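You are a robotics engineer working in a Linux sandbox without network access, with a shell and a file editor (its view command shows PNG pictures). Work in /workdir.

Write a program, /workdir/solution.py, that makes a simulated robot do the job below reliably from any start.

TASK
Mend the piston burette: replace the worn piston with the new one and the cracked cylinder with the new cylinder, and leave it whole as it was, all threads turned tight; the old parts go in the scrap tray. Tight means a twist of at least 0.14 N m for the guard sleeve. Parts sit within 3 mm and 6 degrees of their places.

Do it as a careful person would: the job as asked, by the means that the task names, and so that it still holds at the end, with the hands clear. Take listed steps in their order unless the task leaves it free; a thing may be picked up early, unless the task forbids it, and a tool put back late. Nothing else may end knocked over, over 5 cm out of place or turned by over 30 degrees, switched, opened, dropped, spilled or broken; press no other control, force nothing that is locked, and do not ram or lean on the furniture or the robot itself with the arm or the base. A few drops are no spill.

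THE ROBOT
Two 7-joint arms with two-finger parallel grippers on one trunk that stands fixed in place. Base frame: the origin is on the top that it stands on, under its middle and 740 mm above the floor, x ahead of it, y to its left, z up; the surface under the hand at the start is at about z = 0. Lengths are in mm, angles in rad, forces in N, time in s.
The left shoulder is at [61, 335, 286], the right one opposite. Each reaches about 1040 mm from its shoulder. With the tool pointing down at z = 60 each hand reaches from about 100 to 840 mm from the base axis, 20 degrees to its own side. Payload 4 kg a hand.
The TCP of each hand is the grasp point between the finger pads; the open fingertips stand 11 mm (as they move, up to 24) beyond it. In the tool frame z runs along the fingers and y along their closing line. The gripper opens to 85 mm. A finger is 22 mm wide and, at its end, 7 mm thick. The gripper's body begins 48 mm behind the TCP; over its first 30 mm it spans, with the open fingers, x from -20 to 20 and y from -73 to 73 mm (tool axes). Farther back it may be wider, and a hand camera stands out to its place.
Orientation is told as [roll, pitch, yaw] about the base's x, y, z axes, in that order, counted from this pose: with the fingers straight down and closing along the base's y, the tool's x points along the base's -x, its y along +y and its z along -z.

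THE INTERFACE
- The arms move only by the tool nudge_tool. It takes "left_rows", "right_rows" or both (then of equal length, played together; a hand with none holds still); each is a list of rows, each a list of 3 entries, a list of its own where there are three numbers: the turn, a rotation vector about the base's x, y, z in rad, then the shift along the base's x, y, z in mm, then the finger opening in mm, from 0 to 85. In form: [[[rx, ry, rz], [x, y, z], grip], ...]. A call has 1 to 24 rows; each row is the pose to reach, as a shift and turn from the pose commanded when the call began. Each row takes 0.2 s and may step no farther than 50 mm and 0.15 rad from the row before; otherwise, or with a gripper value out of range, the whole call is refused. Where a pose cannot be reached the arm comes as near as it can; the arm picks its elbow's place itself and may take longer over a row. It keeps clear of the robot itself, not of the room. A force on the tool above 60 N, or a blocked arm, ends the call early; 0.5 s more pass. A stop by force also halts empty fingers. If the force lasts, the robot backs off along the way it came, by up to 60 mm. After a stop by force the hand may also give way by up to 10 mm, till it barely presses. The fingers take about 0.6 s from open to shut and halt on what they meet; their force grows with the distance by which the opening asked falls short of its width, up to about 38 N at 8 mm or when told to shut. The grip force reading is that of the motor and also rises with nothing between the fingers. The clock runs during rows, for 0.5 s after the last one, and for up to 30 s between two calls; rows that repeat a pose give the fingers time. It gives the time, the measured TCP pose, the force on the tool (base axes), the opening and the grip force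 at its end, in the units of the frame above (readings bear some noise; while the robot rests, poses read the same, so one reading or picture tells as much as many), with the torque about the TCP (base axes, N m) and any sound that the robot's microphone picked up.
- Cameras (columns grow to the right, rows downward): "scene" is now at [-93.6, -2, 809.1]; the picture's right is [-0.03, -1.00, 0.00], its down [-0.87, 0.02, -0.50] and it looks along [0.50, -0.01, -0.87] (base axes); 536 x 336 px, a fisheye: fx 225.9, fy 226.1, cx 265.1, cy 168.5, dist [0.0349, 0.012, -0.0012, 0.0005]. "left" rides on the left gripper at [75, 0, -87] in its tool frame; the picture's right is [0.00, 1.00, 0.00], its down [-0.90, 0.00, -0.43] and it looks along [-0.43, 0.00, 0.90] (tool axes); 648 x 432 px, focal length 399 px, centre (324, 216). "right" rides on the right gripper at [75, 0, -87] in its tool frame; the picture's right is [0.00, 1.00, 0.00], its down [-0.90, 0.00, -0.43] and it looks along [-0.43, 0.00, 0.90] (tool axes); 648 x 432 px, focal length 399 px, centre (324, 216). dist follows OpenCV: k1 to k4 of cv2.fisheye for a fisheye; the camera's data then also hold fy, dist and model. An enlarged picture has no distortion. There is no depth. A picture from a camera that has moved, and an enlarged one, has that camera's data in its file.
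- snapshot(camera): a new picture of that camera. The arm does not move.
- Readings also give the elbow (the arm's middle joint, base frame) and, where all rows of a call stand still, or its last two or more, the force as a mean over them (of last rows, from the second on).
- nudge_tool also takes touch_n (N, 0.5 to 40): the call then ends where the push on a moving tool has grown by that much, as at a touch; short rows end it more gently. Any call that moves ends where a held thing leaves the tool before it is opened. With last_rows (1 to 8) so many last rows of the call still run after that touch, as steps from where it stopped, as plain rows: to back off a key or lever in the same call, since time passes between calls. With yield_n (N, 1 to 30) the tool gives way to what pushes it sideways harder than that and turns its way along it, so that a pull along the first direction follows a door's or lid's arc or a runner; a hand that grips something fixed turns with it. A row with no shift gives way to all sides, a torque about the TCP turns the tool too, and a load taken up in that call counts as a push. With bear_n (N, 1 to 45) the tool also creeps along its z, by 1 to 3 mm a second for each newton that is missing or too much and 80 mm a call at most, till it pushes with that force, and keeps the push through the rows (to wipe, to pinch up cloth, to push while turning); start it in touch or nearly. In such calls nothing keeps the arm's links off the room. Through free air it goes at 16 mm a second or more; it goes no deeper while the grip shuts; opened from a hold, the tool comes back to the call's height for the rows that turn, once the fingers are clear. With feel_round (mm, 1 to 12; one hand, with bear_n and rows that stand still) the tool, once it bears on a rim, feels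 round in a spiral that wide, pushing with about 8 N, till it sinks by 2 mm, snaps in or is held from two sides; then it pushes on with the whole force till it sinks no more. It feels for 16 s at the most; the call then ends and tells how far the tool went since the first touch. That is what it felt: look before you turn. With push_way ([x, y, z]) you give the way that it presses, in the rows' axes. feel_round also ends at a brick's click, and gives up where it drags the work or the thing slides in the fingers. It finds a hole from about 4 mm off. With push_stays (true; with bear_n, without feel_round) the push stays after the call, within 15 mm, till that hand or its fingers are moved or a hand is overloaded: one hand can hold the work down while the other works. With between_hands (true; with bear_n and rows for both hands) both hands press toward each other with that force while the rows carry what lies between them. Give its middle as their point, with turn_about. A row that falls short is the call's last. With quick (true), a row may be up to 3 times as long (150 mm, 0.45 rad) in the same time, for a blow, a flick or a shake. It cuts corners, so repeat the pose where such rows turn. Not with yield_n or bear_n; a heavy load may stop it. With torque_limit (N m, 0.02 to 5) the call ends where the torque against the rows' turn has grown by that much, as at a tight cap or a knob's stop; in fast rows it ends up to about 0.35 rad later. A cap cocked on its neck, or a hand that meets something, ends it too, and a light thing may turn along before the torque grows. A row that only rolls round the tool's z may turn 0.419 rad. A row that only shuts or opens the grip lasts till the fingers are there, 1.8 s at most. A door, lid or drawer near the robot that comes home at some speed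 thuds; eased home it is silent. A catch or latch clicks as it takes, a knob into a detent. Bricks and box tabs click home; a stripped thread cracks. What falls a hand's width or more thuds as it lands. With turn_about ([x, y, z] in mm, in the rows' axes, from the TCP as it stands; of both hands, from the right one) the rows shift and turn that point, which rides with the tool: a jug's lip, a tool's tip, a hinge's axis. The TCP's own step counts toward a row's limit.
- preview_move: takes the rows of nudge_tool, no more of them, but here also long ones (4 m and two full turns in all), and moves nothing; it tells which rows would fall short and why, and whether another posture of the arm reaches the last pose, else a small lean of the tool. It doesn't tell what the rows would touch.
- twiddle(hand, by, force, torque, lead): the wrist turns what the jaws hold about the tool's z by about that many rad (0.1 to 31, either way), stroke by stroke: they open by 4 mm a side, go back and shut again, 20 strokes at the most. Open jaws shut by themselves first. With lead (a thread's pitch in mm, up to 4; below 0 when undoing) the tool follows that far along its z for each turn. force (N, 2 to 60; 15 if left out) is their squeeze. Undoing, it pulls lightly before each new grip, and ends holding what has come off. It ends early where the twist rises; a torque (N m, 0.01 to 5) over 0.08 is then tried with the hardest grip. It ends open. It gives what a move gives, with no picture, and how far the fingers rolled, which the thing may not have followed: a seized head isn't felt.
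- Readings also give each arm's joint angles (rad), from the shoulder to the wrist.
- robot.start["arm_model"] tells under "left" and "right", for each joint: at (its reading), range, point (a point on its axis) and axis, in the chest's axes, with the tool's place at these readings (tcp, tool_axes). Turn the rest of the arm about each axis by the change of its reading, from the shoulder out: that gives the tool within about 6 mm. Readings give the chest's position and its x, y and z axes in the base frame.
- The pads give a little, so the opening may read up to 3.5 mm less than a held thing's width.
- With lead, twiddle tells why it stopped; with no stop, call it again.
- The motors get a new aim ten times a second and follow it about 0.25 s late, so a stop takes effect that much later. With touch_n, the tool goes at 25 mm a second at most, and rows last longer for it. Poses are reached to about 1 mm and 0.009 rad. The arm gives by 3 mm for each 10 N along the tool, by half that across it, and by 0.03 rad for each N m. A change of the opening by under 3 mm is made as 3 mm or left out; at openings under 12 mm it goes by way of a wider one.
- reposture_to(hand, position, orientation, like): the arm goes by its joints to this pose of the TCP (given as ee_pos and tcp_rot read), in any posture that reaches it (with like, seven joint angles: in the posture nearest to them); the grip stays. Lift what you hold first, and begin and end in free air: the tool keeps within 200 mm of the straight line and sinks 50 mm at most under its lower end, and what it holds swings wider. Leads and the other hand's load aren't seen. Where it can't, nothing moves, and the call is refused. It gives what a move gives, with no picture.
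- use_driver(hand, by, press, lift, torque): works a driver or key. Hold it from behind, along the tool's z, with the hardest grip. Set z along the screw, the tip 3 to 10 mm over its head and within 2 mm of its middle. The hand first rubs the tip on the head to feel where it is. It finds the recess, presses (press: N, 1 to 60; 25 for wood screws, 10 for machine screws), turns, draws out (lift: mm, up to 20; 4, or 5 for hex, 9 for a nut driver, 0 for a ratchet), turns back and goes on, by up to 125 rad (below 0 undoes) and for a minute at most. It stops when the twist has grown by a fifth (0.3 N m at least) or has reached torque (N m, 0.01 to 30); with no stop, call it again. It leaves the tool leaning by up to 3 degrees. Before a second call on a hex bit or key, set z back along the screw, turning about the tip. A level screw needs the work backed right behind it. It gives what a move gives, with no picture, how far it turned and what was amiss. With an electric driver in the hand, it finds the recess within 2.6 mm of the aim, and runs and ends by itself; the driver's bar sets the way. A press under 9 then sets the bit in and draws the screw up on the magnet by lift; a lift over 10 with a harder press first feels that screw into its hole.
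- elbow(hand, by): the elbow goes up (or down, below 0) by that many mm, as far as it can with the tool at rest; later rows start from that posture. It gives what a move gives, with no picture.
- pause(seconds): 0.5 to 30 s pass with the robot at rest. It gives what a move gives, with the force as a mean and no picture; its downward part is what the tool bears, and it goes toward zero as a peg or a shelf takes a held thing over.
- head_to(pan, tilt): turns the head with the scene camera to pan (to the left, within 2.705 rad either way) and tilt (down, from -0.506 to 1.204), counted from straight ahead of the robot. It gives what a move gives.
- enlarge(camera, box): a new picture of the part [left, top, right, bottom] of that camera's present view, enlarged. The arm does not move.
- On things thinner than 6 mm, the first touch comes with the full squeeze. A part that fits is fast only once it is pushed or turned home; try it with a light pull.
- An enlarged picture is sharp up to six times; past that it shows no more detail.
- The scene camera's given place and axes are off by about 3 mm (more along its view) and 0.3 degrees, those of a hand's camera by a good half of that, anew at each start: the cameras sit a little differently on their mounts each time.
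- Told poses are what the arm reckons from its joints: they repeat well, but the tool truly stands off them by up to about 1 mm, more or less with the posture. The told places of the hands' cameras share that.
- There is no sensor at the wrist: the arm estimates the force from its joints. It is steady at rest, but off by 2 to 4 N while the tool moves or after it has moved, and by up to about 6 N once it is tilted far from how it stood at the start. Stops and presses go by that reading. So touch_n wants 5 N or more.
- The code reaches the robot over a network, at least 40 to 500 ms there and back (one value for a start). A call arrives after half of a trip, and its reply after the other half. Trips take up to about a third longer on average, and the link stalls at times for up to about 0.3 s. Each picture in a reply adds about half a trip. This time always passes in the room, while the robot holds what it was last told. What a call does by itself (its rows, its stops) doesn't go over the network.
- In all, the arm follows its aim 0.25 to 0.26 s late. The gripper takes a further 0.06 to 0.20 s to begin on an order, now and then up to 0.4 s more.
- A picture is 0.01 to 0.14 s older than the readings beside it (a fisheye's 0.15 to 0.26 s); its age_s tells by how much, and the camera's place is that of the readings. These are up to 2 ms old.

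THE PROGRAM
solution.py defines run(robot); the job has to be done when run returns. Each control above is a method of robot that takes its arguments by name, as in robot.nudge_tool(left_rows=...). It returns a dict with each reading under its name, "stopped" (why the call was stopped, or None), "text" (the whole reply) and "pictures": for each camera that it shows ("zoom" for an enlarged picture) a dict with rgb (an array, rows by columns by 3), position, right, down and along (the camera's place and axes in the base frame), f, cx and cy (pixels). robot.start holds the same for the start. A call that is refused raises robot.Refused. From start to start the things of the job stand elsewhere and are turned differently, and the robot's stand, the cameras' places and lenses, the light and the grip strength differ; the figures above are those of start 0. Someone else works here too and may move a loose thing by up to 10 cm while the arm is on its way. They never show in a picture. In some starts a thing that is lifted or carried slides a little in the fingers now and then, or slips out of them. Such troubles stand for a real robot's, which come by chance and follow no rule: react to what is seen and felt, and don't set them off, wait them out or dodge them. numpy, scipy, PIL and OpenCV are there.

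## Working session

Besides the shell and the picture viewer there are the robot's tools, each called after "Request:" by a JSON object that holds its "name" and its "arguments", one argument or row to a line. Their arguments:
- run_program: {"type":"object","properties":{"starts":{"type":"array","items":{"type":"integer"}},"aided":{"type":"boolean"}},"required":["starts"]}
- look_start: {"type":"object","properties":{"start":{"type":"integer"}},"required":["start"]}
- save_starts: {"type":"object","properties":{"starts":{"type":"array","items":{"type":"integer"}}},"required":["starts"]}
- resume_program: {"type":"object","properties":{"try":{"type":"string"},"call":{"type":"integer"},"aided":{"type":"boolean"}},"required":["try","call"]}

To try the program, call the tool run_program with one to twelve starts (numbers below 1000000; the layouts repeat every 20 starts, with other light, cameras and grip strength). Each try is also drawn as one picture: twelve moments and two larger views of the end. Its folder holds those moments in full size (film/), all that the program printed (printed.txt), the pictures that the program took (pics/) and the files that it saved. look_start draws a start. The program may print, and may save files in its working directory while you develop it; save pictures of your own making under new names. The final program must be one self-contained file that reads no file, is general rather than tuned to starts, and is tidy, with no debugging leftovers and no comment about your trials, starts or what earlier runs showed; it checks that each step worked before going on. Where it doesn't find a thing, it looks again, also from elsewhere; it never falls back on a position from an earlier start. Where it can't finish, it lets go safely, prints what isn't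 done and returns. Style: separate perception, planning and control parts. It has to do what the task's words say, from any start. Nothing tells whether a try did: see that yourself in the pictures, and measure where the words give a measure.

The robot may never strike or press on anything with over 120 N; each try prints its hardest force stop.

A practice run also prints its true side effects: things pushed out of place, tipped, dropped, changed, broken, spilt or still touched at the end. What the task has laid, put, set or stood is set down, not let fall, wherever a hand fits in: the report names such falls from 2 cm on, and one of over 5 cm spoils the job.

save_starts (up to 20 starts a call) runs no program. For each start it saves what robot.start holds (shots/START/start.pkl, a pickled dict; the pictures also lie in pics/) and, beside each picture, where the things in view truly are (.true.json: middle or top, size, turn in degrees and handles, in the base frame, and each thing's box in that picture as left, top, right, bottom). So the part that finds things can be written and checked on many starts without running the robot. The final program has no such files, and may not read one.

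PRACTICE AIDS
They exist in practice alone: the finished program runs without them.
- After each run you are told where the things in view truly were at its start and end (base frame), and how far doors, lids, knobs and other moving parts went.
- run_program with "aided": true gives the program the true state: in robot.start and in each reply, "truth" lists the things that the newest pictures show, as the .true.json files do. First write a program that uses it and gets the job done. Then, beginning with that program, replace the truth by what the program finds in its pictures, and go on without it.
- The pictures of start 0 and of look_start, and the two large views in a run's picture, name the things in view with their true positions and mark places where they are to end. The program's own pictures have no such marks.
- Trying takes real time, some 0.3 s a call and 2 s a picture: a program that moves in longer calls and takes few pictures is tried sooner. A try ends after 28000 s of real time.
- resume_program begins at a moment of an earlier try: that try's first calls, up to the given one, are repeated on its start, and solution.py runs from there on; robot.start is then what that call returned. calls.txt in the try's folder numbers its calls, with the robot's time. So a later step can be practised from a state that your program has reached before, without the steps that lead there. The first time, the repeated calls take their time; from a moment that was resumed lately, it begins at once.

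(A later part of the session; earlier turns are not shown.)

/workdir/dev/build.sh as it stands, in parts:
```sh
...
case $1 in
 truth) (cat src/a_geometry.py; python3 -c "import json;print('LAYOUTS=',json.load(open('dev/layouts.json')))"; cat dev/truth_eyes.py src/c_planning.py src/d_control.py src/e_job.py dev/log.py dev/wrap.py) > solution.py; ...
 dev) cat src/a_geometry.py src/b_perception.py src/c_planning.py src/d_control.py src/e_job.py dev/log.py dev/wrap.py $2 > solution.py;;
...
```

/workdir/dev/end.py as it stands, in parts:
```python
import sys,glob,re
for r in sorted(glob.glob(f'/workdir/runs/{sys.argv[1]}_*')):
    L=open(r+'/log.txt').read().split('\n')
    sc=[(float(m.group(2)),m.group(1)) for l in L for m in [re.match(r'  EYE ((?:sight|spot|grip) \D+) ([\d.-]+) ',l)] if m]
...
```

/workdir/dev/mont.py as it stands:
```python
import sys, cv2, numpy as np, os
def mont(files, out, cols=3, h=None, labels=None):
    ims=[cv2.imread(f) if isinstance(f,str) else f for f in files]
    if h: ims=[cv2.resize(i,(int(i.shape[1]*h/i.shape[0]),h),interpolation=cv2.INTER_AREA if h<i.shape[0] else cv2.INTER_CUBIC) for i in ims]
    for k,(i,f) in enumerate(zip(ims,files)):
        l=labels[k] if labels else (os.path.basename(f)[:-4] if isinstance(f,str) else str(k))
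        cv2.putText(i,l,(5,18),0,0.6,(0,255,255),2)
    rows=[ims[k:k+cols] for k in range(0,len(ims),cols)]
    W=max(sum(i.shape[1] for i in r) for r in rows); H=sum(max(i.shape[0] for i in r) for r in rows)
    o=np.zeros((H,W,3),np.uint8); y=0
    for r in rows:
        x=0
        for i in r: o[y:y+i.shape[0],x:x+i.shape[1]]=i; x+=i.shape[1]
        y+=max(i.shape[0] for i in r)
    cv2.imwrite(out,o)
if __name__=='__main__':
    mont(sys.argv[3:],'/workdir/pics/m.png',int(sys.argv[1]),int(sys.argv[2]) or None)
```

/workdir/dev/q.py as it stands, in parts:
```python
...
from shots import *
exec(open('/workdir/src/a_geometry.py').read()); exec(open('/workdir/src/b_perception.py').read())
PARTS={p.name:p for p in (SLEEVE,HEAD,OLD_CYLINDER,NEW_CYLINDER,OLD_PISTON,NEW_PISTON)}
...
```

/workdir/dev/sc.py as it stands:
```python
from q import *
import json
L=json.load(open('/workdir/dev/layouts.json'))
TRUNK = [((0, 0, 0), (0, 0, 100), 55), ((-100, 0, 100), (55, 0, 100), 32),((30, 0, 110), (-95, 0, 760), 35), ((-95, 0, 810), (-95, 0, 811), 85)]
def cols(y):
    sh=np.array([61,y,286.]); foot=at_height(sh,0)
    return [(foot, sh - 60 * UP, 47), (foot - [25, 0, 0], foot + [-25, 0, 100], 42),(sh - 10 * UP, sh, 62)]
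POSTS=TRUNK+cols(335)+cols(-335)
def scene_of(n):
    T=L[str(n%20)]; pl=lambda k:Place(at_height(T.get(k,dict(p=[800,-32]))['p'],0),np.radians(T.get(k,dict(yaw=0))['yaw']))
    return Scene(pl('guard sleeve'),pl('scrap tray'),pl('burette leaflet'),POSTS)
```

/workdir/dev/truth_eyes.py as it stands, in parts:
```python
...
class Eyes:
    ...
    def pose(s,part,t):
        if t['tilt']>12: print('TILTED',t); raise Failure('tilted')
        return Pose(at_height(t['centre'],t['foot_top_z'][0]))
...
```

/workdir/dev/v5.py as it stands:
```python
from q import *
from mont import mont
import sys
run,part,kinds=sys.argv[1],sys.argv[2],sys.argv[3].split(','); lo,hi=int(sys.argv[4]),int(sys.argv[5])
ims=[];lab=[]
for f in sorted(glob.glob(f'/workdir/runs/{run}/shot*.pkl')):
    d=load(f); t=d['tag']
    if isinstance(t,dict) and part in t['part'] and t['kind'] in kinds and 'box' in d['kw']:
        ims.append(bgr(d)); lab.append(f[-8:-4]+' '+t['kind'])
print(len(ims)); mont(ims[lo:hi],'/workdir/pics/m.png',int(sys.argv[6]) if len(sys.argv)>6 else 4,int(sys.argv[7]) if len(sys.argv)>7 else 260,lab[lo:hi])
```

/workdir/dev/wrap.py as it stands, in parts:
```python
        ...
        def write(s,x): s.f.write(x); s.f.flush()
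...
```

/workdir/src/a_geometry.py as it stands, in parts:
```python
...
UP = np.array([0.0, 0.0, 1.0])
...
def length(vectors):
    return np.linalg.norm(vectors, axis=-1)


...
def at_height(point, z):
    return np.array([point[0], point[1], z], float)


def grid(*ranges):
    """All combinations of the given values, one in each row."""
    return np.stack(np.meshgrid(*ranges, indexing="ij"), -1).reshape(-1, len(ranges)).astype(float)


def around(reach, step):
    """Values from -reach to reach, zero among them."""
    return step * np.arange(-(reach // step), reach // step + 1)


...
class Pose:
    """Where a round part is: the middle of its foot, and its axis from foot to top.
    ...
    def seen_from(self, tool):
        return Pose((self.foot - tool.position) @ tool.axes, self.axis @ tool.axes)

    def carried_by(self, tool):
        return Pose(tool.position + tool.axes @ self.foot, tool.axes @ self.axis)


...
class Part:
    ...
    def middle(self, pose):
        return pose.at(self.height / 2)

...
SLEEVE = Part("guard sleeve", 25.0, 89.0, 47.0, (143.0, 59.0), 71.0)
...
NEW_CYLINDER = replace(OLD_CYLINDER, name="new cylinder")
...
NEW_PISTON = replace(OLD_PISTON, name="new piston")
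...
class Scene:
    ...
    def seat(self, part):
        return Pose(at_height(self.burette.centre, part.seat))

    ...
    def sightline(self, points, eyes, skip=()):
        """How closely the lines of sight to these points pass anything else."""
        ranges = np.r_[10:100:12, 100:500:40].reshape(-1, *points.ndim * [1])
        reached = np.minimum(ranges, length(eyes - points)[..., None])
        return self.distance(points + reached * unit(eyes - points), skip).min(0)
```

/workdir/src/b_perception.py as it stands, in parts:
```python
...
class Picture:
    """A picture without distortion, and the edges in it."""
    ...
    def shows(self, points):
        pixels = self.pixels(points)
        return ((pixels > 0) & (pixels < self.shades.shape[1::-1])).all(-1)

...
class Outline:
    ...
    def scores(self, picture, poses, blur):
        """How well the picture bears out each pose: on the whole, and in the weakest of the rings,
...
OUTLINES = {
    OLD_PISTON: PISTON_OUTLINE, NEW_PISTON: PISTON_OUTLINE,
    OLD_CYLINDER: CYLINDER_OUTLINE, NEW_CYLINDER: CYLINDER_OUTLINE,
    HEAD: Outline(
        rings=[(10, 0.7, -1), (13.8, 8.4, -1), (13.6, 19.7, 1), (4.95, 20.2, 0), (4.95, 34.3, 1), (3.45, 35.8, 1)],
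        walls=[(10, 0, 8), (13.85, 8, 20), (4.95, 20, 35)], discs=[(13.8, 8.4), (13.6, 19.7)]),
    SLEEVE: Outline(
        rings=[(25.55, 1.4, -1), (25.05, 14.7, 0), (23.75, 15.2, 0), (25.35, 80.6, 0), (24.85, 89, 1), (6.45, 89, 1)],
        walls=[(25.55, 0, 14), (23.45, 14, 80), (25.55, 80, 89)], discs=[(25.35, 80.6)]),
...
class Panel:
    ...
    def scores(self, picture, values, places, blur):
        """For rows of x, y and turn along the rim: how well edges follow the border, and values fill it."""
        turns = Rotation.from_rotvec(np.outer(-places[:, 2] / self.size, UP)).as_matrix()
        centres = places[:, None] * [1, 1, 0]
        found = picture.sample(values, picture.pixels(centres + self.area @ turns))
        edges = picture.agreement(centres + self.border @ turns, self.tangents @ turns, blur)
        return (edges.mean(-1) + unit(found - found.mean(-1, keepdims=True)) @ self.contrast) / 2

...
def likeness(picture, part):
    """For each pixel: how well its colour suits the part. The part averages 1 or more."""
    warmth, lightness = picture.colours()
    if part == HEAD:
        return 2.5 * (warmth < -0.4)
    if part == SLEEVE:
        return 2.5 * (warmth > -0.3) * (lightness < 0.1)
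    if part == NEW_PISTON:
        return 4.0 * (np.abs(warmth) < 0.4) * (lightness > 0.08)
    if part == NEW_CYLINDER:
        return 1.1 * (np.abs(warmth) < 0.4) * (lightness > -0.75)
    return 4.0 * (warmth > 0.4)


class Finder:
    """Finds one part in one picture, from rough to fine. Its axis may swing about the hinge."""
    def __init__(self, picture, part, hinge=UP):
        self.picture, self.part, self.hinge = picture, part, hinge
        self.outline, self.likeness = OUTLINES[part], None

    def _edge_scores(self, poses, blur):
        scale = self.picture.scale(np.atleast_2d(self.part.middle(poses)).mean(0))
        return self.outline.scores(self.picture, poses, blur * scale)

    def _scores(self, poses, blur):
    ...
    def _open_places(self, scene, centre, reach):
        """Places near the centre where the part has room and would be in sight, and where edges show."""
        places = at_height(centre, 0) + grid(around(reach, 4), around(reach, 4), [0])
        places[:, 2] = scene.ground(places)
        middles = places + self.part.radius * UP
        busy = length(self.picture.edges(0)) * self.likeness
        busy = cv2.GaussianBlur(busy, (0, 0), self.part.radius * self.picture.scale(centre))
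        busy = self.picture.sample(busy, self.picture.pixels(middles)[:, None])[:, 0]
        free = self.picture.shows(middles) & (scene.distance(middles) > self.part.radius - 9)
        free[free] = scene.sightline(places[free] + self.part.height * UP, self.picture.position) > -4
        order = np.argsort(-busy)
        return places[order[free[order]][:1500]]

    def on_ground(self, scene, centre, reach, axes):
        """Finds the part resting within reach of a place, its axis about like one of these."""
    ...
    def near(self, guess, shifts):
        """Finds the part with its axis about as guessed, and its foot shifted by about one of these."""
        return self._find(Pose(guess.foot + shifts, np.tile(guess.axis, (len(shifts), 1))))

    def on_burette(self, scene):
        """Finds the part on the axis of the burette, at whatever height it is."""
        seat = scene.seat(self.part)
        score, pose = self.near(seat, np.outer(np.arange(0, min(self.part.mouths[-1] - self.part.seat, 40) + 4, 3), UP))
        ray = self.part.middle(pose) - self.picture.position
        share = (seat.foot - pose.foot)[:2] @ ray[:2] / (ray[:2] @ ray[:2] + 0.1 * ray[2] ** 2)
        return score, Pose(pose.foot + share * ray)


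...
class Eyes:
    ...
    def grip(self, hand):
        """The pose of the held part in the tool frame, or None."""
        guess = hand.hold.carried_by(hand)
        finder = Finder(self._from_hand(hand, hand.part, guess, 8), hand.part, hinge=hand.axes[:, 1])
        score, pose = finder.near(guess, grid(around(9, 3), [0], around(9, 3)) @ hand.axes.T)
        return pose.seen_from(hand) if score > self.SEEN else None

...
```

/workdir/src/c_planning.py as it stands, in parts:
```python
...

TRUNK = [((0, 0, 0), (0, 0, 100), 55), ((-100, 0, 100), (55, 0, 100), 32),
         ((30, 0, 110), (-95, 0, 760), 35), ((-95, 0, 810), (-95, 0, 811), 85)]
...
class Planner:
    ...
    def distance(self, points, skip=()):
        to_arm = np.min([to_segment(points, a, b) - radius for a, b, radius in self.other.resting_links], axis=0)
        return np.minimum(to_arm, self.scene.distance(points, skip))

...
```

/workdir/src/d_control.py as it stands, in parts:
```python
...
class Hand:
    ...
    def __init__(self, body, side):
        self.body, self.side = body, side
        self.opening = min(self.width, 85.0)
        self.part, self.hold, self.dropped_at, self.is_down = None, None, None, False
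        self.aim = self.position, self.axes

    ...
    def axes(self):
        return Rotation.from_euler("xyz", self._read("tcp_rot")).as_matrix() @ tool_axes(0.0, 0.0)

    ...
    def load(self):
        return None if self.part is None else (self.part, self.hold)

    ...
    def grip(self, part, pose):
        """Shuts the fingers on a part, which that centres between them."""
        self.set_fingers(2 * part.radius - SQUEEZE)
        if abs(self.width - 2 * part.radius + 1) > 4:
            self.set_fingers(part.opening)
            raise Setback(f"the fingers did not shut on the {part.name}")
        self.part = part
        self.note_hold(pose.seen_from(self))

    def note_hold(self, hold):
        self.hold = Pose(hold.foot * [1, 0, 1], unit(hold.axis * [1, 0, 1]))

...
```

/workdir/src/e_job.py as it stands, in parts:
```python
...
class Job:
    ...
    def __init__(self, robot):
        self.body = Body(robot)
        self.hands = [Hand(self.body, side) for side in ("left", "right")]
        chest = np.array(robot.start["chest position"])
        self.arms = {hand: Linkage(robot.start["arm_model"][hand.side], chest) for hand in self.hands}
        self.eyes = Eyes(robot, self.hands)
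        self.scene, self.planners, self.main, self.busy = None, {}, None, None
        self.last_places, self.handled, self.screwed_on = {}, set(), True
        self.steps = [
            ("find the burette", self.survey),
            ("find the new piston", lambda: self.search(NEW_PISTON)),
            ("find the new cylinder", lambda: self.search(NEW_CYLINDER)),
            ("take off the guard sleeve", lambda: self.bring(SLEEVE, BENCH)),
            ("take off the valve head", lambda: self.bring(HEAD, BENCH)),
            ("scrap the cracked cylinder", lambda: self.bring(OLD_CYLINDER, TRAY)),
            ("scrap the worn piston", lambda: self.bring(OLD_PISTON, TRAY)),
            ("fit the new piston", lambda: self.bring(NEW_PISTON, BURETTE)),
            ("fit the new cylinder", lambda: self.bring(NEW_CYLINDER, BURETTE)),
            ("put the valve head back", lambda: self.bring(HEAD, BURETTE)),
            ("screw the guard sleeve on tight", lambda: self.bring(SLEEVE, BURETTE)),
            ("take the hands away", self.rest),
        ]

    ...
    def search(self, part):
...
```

```bash
cd /workdir; python3 - <<'E'
b=open('src/b_perception.py').read()
b=b.replace("return 2.5 * (warmth > -0.3) * (lightness < 0.1)","return 2.5 * ((warmth > 0.3) | (lightness < -0.1))")
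b=b.replace("rings=[(25.55, 1.4, -1), (25.05, 14.7, 0), (23.75, 15.2, 0), (25.35, 80.6, 0), (24.85, 89, 1), (6.45, 89, 1)],",
 "rings=[(25.55, 1.4, -1), (20.8, 0, -1), (25.05, 14.7, 0), (23.75, 15.2, 0), (25.35, 80.6, 0),\n               (24.85, 89, 1), (6.45, 89, 1)],")
b=b.replace('''        self.outline, self.likeness = OUTLINES[part], None
''','''        self.outline, self.likeness, self.gripped = OUTLINES[part], None, None
''')
b=b.replace('''        return self.outline.scores(self.picture, poses, blur * scale)
''','''        whole, weakest = self.outline.scores(self.picture, poses, blur * scale)
        if self.gripped is not None:
            sideways = length((self.part.middle(poses) - self.part.middle(self.gripped))[..., :2])
            whole -= np.minimum(sideways / 9, 0.5) ** 2 + (length(poses.axis - self.gripped.axis) / 0.3) ** 2
        return whole, weakest
''')
b=b.replace('''    def on_burette(self, scene):
        """Finds the part on the axis''','''    def in_hand(self, guess, gripped):
        """Finds the part near a guess. It slides down more readily than it leaves the line on which it was gripped."""
        self.gripped = gripped
        return self.near(guess, grid(around(6, 2), around(9, 3)) @ [np.cross(self.hinge, UP), UP])

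    def on_burette(self, scene):
        """Finds the part on the axis''')
b=b.replace('''        score, pose = finder.near(guess, grid(around(9, 3), [0], around(9, 3)) @ hand.axes.T)
''','''        score, pose = finder.in_hand(guess, hand.first_hold.carried_by(hand))
''')
b=b.replace('''        free = self.picture.shows(middles) & (scene.distance(middles) > self.part.radius - 9)
        free[free] = scene.sightline(places[free] + self.part.height * UP, self.picture.position) > -4
''','''        scene = replace(scene, posts=[(start, end, radius - 12) for start, end, radius in scene.posts])
        free = self.picture.shows(middles) & (scene.distance(middles) > self.part.radius - 5)
        free[free] = scene.sightline(places[free] + self.part.height * UP, self.picture.position) > -4
''')
open('src/b_perception.py','w').write(b)

c=open('src/c_planning.py').read()
c=c.replace('''TRUNK = [((0, 0, 0), (0, 0, 100), 55), ((-100, 0, 100), (55, 0, 100), 32),''','''TRUNK = [((0, 0, 0), (0, 0, 100), 55), ((-120, 0, 0), (-45, 0, 0), 75), ((-100, 0, 100), (55, 0, 100), 32),''')
open('src/c_planning.py','w').write(c)

d=open('src/d_control.py').read()
d=d.replace("self.part, self.hold, self.dropped_at, self.is_down = None, None, None, False","self.part = self.hold = self.first_hold = self.dropped_at = None\n        self.is_down = False")
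d=d.replace('''        self.note_hold(pose.seen_from(self))
''','''        self.note_hold(pose.seen_from(self))
        self.first_hold = self.hold
''')
open('src/d_control.py','w').write(d)
E
cat > dev/q9.py <<'E'
from sc import *
from multiprocessing import Pool
cv2.setNumThreads(1)
exec(open('/workdir/src/c_planning.py').read().split('CAMERA')[0]); POSTS=TRUNK+cols(335)+cols(-335)
import re
def one(r):
    n=int(r[-2:]); sc=replace(scene_of(n),posts=POSTS); sc.parts[SLEEVE]=sc.seat(SLEEVE); out=[]
    sh=np.array([float(x) for x in re.search(r'shift \[(.*?)\]',open(r+'/log.txt').read()).group(1).split()])
    for f in sorted(glob.glob(r+'/shot*.pkl')):
        d=load(f); t=d['tag']
        if isinstance(t,dict) and t['kind']=='glimpse' and 'new' in t['part']:
            part=PARTS[t['part']]; tp=at_height(L[str(n%20)][part.name]['p'],0); pic=Picture(d['cam'],sh)
            s2=replace(sc,parts={**sc.parts,**({NEW_PISTON:Pose(at_height(L[str(n%20)]['new piston']['p'],0))} if part==NEW_CYLINDER else {})})
            s,p=Finder(pic,part).on_ground(s2,t['guess'][0],150,[UP])
            inside=np.abs(tp-t['guess'][0]).max()<150
            if inside: out.append(f"{part.name[4:7]} TRUE {s:.2f} e{length(p.foot-tp):.0f} ({Finder(pic,part).on_ground(s2,tp,12,[UP])[0]:.2f})")
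            elif s>0.3: out.append(f"{part.name[4:7]} false {s:.2f} {p.foot[:2].round()}")
    return f'{n} '+'; '.join(out)
if __name__=='__main__':
    with Pool(2) as P:
        for l in P.map(one,sorted(glob.glob(f'/workdir/runs/{sys.argv[1]}_*'))): print(l)
E
cd dev; OMP_NUM_THREADS=1 python3 q9.py 030; python3 v5.py 030_start50 "new cyl" glimpse 0 2 2 536; cp ../pics/m.png ../pics/m1.png;  python3 v5.py 030_start43 "new cyl" glimpse 1 2 2 536; python3 mont.py 2 0 ../pics/m1.png ../pics/m.png
```

```text
41 pis false 0.55 [294. -73.]; pis false 0.38 [-57. -81.]; pis TRUE 1.07 e2 (1.07); cyl false 0.34 [-56.  59.]; cyl TRUE 0.68 e3 (0.68)
43 pis false 0.30 [ 82. -41.]; pis TRUE 1.04 e0 (1.04); cyl false 0.39 [189.  27.]; cyl TRUE 0.41 e130 (0.36); cyl false 0.39 [175. 276.]; cyl false 0.36 [  16. -312.]; cyl false 0.38 [ 16. 313.]
44 pis TRUE 0.86 e2 (0.86); cyl TRUE 0.58 e5 (0.59)
50 pis TRUE 0.94 e3 (0.94); cyl TRUE 0.33 e203 (0.30); cyl false 0.32 [ 16. 309.]
53 pis false 0.34 [ 56. 430.]; pis false 0.35 [  61. -445.]; cyl TRUE 0.48 e2 (0.48)
55 pis false 0.53 [293. -71.]; pis false 0.33 [-54. -78.]; pis TRUE 0.94 e3 (0.94); cyl TRUE 0.59 e3 (0.59)
57 pis TRUE 0.96 e0 (0.96); cyl false 0.32 [182.  74.]; cyl TRUE 0.65 e3 (0.65)
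59 pis TRUE 0.78 e2 (0.77); cyl TRUE 0.68 e4 (0.68)
12
12
```

View /workdir/pics/m.png

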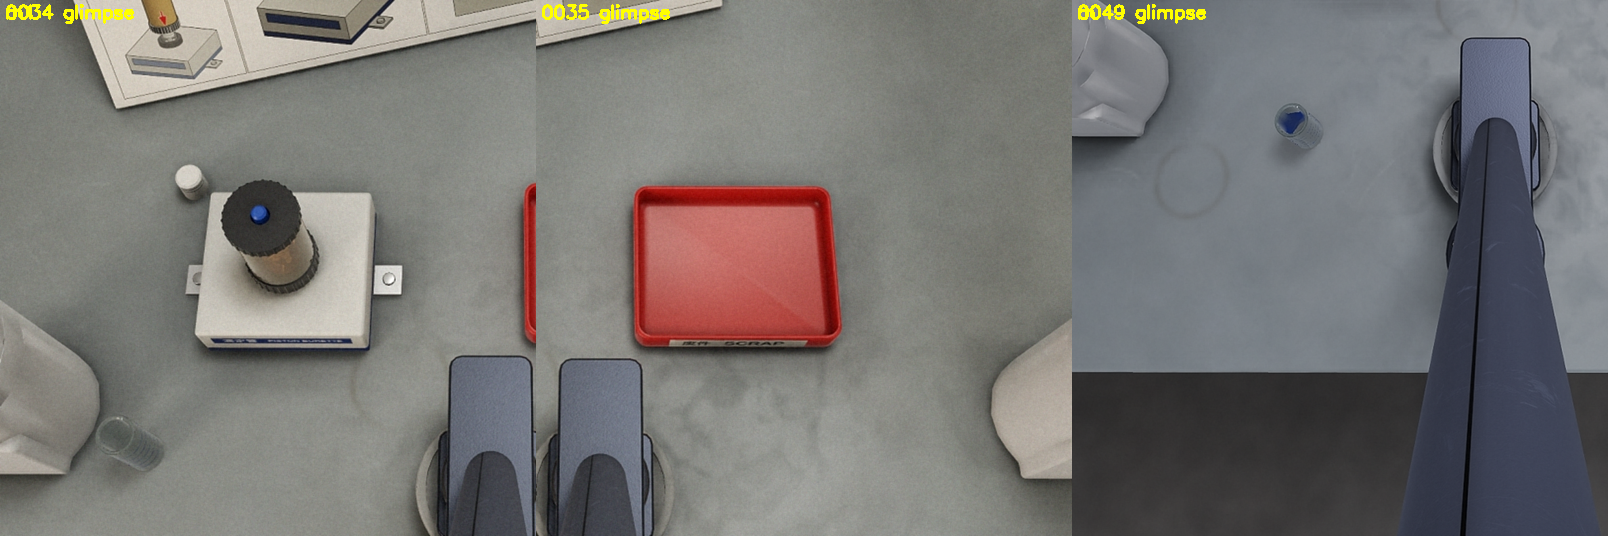

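```bash
cd /workdir; wc -l src/*.py; cat src/a_geometry.py
```

```text
  264 src/a_geometry.py
  463 src/b_perception.py
  298 src/c_planning.py
  194 src/d_control.py
  378 src/e_job.py
 1597 total
"""Mend a piston burette with a two-armed robot.

The guard sleeve is unscrewed, the valve head is set aside, the cracked cylinder and the worn
piston go into the scrap tray, and the burette is built up again with the new parts.

Parts of this file: geometry, perception, planning, control, and the job itself.
Lengths are in mm, angles in rad, forces in N, all in the base frame unless stated otherwise.
"""
from dataclasses import dataclass, field, replace
from itertools import islice, product

import cv2
import numpy as np
from scipy import ndimage
from scipy.optimize import minimize
from scipy.spatial.transform import Rotation

# ======================================================================================
# Geometry
# ======================================================================================

UP = np.array([0.0, 0.0, 1.0])


class Failure(Exception):
    """The job cannot be finished."""


class Setback(Exception):
    """A step went wrong in a way that another try can put right."""


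def length(vectors):
    return np.linalg.norm(vectors, axis=-1)


def unit(vectors):
    return vectors / np.maximum(length(vectors), 1e-9)[..., None]


def wrap(angle):
    return (angle + np.pi) % (2 * np.pi) - np.pi


def level(heading):
    """Horizontal unit vectors."""
    return np.stack([np.cos(heading), np.sin(heading), np.zeros_like(heading)], -1)


def bearing(vectors):
    return np.arctan2(vectors[..., 1], vectors[..., 0])


def at_height(point, z):
    return np.array([point[0], point[1], z], float)


def grid(*ranges):
    """All combinations of the given values, one in each row."""
    return np.stack(np.meshgrid(*ranges, indexing="ij"), -1).reshape(-1, len(ranges)).astype(float)


def around(reach, step):
    """Values from -reach to reach, zero among them."""
    return step * np.arange(-(reach // step), reach // step + 1)


def tool_axes(yaw, tilt):
    """Tool axes (as columns) for a turn about the vertical and a lean about the closing line."""
    yaw, tilt = np.broadcast_arrays(np.asarray(yaw, float), np.asarray(tilt, float))
    ahead, sin, cos = level(yaw), np.sin(tilt)[..., None], np.cos(tilt)[..., None]
    return np.stack([sin * UP - cos * ahead, level(yaw + np.pi / 2), -sin * ahead - cos * UP], -1)


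def fingertip(opening):
    """How far the fingertips stand beyond the TCP."""
    return 24.0 - 13.0 * (opening / 85.0) ** 2.5


@dataclass(frozen=True)
class Stance:
    """A pose of the tool whose closing line is level; the fields may be arrays of such poses."""
    position: np.ndarray
    yaw: float
    tilt: float = 0.0

    @property
    def axes(self):
        return tool_axes(self.yaw, self.tilt)

    def shifted(self, shift):
        return replace(self, position=self.position + shift)

    def __getitem__(self, index):
        return Stance(self.position[index], self.yaw[index], self.tilt[index])


@dataclass(frozen=True)
class Pose:
    """Where a round part is: the middle of its foot, and its axis from foot to top.
    Both fields may be arrays of such poses."""
    foot: np.ndarray
    axis: np.ndarray = field(default_factory=UP.copy)

    @property
    def lean(self):
        return np.arctan2(length(self.axis[:2]), self.axis[2])

    @property
    def standing(self):
        return abs(self.axis[2]) > 0.9

    def at(self, height):
        return self.foot + np.multiply.outer(height, self.axis)

    def __getitem__(self, index):
        return Pose(self.foot[index], self.axis[index])

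    def seen_from(self, tool):
        return Pose((self.foot - tool.position) @ tool.axes, self.axis @ tool.axes)

    def carried_by(self, tool):
        return Pose(tool.position + tool.axes @ self.foot, tool.axes @ self.axis)


@dataclass(frozen=True)
class Place:
    """Where a square thing stands on the bench; the heading is that of its long side."""
    centre: np.ndarray
    heading: float

    @property
    def axes(self):
        return np.stack([level(self.heading), level(self.heading + np.pi / 2), UP], -1)

    def local(self, points):
        return (points - self.centre) @ self.axes

    def world(self, points):
        return self.centre + points @ self.axes.T


@dataclass(frozen=True)
class Part:
    """A round part. Its seat and its mouths are heights of its foot above the bench: when it is home,
    and wherever it has to find a way in as it goes on. The pinch is measured from its foot."""
    name: str
    radius: float
    height: float
    seat: float
    mouths: tuple
    pinch: float

    @property
    def opening(self):
        return 2 * self.radius + 16.0

    def middle(self, pose):
        return pose.at(self.height / 2)

    def depth(self, lean):
        """How far it reaches below its middle when it leans that far from upright."""
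        return abs(np.cos(lean)) * self.height / 2 + abs(np.sin(lean)) * self.radius


SLEEVE = Part("guard sleeve", 25.0, 89.0, 47.0, (143.0, 59.0), 71.0)
HEAD = Part("valve head", 14.0, 36.0, 107.0, (115.0,), 21.0)
OLD_CYLINDER = Part("cracked cylinder", 13.0, 70.0, 45.0, (87.0,), 55.0)
NEW_CYLINDER = replace(OLD_CYLINDER, name="new cylinder")
OLD_PISTON = Part("worn piston", 10.0, 26.0, 61.0, (75.0,), 20.0)
NEW_PISTON = replace(OLD_PISTON, name="new piston")
CYLINDERS = (OLD_CYLINDER, NEW_CYLINDER)

BASE_SIZE = np.array([120.0, 110.0, 40.0])
BASE_TABS = np.array([168.0, 24.0, 7.0])
BOSS_RADIUS, BOSS_TOP = 19.5, 55.0
ROD_RADIUS, ROD_TOP = 3.5, 75.0
TRAY_SIZE, TRAY_FLOOR = np.array([150.0, 120.0, 28.0]), 4.0
LEAFLET_SIZE, LEAFLET_LEAN = np.array([420.0, 193.0, 265.0]), 0.59
THREAD_PITCH, THREAD_TURNS = 2.0, 3.0


def to_segment(points, start, end):
    start, span = np.asarray(start, float), np.subtract(end, start)
    share = np.clip((points - start) @ span / (span @ span), 0, 1)
    return length(points - start - share[..., None] * span)


def to_solid(excess):
    """Signed distance from a solid, given how far points lie beyond each pair of its faces."""
    return length(np.maximum(excess, 0)) + np.minimum(excess.max(-1), 0)


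def to_box(local, size):
    return to_solid(np.abs(local - UP * size[2] / 2) - size / 2)


def to_round(points, pose, radius, height):
    offset = points - pose.at(height / 2)
    along = offset @ pose.axis
    across = length(offset - along[..., None] * pose.axis)
    return to_solid(np.stack([across - radius, np.abs(along) - height / 2], -1))


def to_tray_wall(local):
    across = np.abs(to_solid(np.abs(local[..., :2]) - (TRAY_SIZE[:2] / 2 - 2)))
    return to_solid(np.stack([across - 3, local[..., 2] - TRAY_SIZE[2]], -1))


def to_leaflet(local):
    """The leaflet leans back from its front edge; the room behind it counts as solid."""
    front = (local[..., 2] * LEAFLET_LEAN - local[..., 1] - LEAFLET_SIZE[1] / 2) / np.hypot(1, LEAFLET_LEAN)
    return np.maximum(to_box(local, LEAFLET_SIZE), front) - 8


@dataclass
class Scene:
    """What is known of the bench. The robot's posts are rods with two ends and a radius.
    A part is in `parts` while it is neither held nor lost."""
    burette: Place
    tray: Place
    leaflet: Place
    posts: list
    parts: dict = field(default_factory=dict)

    def shift(self, offset):
        self.burette, self.tray, self.leaflet = (replace(place, centre=place.centre + offset)
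                                                 for place in (self.burette, self.tray, self.leaflet))
        self.parts = {part: replace(pose, foot=pose.foot + offset) for part, pose in self.parts.items()}

    def seat(self, part):
        return Pose(at_height(self.burette.centre, part.seat))

    def on_burette(self, pose):
        return length((pose.foot - self.burette.centre)[:2]) < 8 and pose.lean < 0.3

    def in_tray(self, points):
        return (np.abs(self.tray.local(points))[..., :2] < TRAY_SIZE[:2] / 2).all(-1)

    def ground(self, points):
        """Height of what a loose part would rest on at these places."""
        on_base = (np.abs(self.burette.local(points))[..., :2] < BASE_SIZE[:2] / 2).all(-1)
        return np.where(on_base, BASE_SIZE[2], np.where(self.in_tray(points), TRAY_FLOOR, 0.0))

    def distance(self, points, skip=()):
        """Distance of points from all that stands on the bench."""
        boss, on_base = Pose(self.burette.centre), self.burette.local(points)
        distances = [to_box(on_base, BASE_SIZE), to_box(on_base, BASE_TABS),
                     to_tray_wall(self.tray.local(points)), to_leaflet(self.leaflet.local(points))]
        distances += [to_segment(points, start, end) - radius for start, end, radius in self.posts]
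        if "boss" not in skip:
            distances += [to_round(points, boss, BOSS_RADIUS, BOSS_TOP),
                          to_round(points, boss, ROD_RADIUS, ROD_TOP)]
        distances += [to_round(points, pose, part.radius, part.height)
                      for part, pose in self.parts.items() if part not in skip]
        return np.min(distances, axis=0)

    def sightline(self, points, eyes, skip=()):
        """How closely the lines of sight to these points pass anything else."""
        ranges = np.r_[10:100:12, 100:500:40].reshape(-1, *points.ndim * [1])
        reached = np.minimum(ranges, length(eyes - points)[..., None])
        return self.distance(points + reached * unit(eyes - points), skip).min(0)
```

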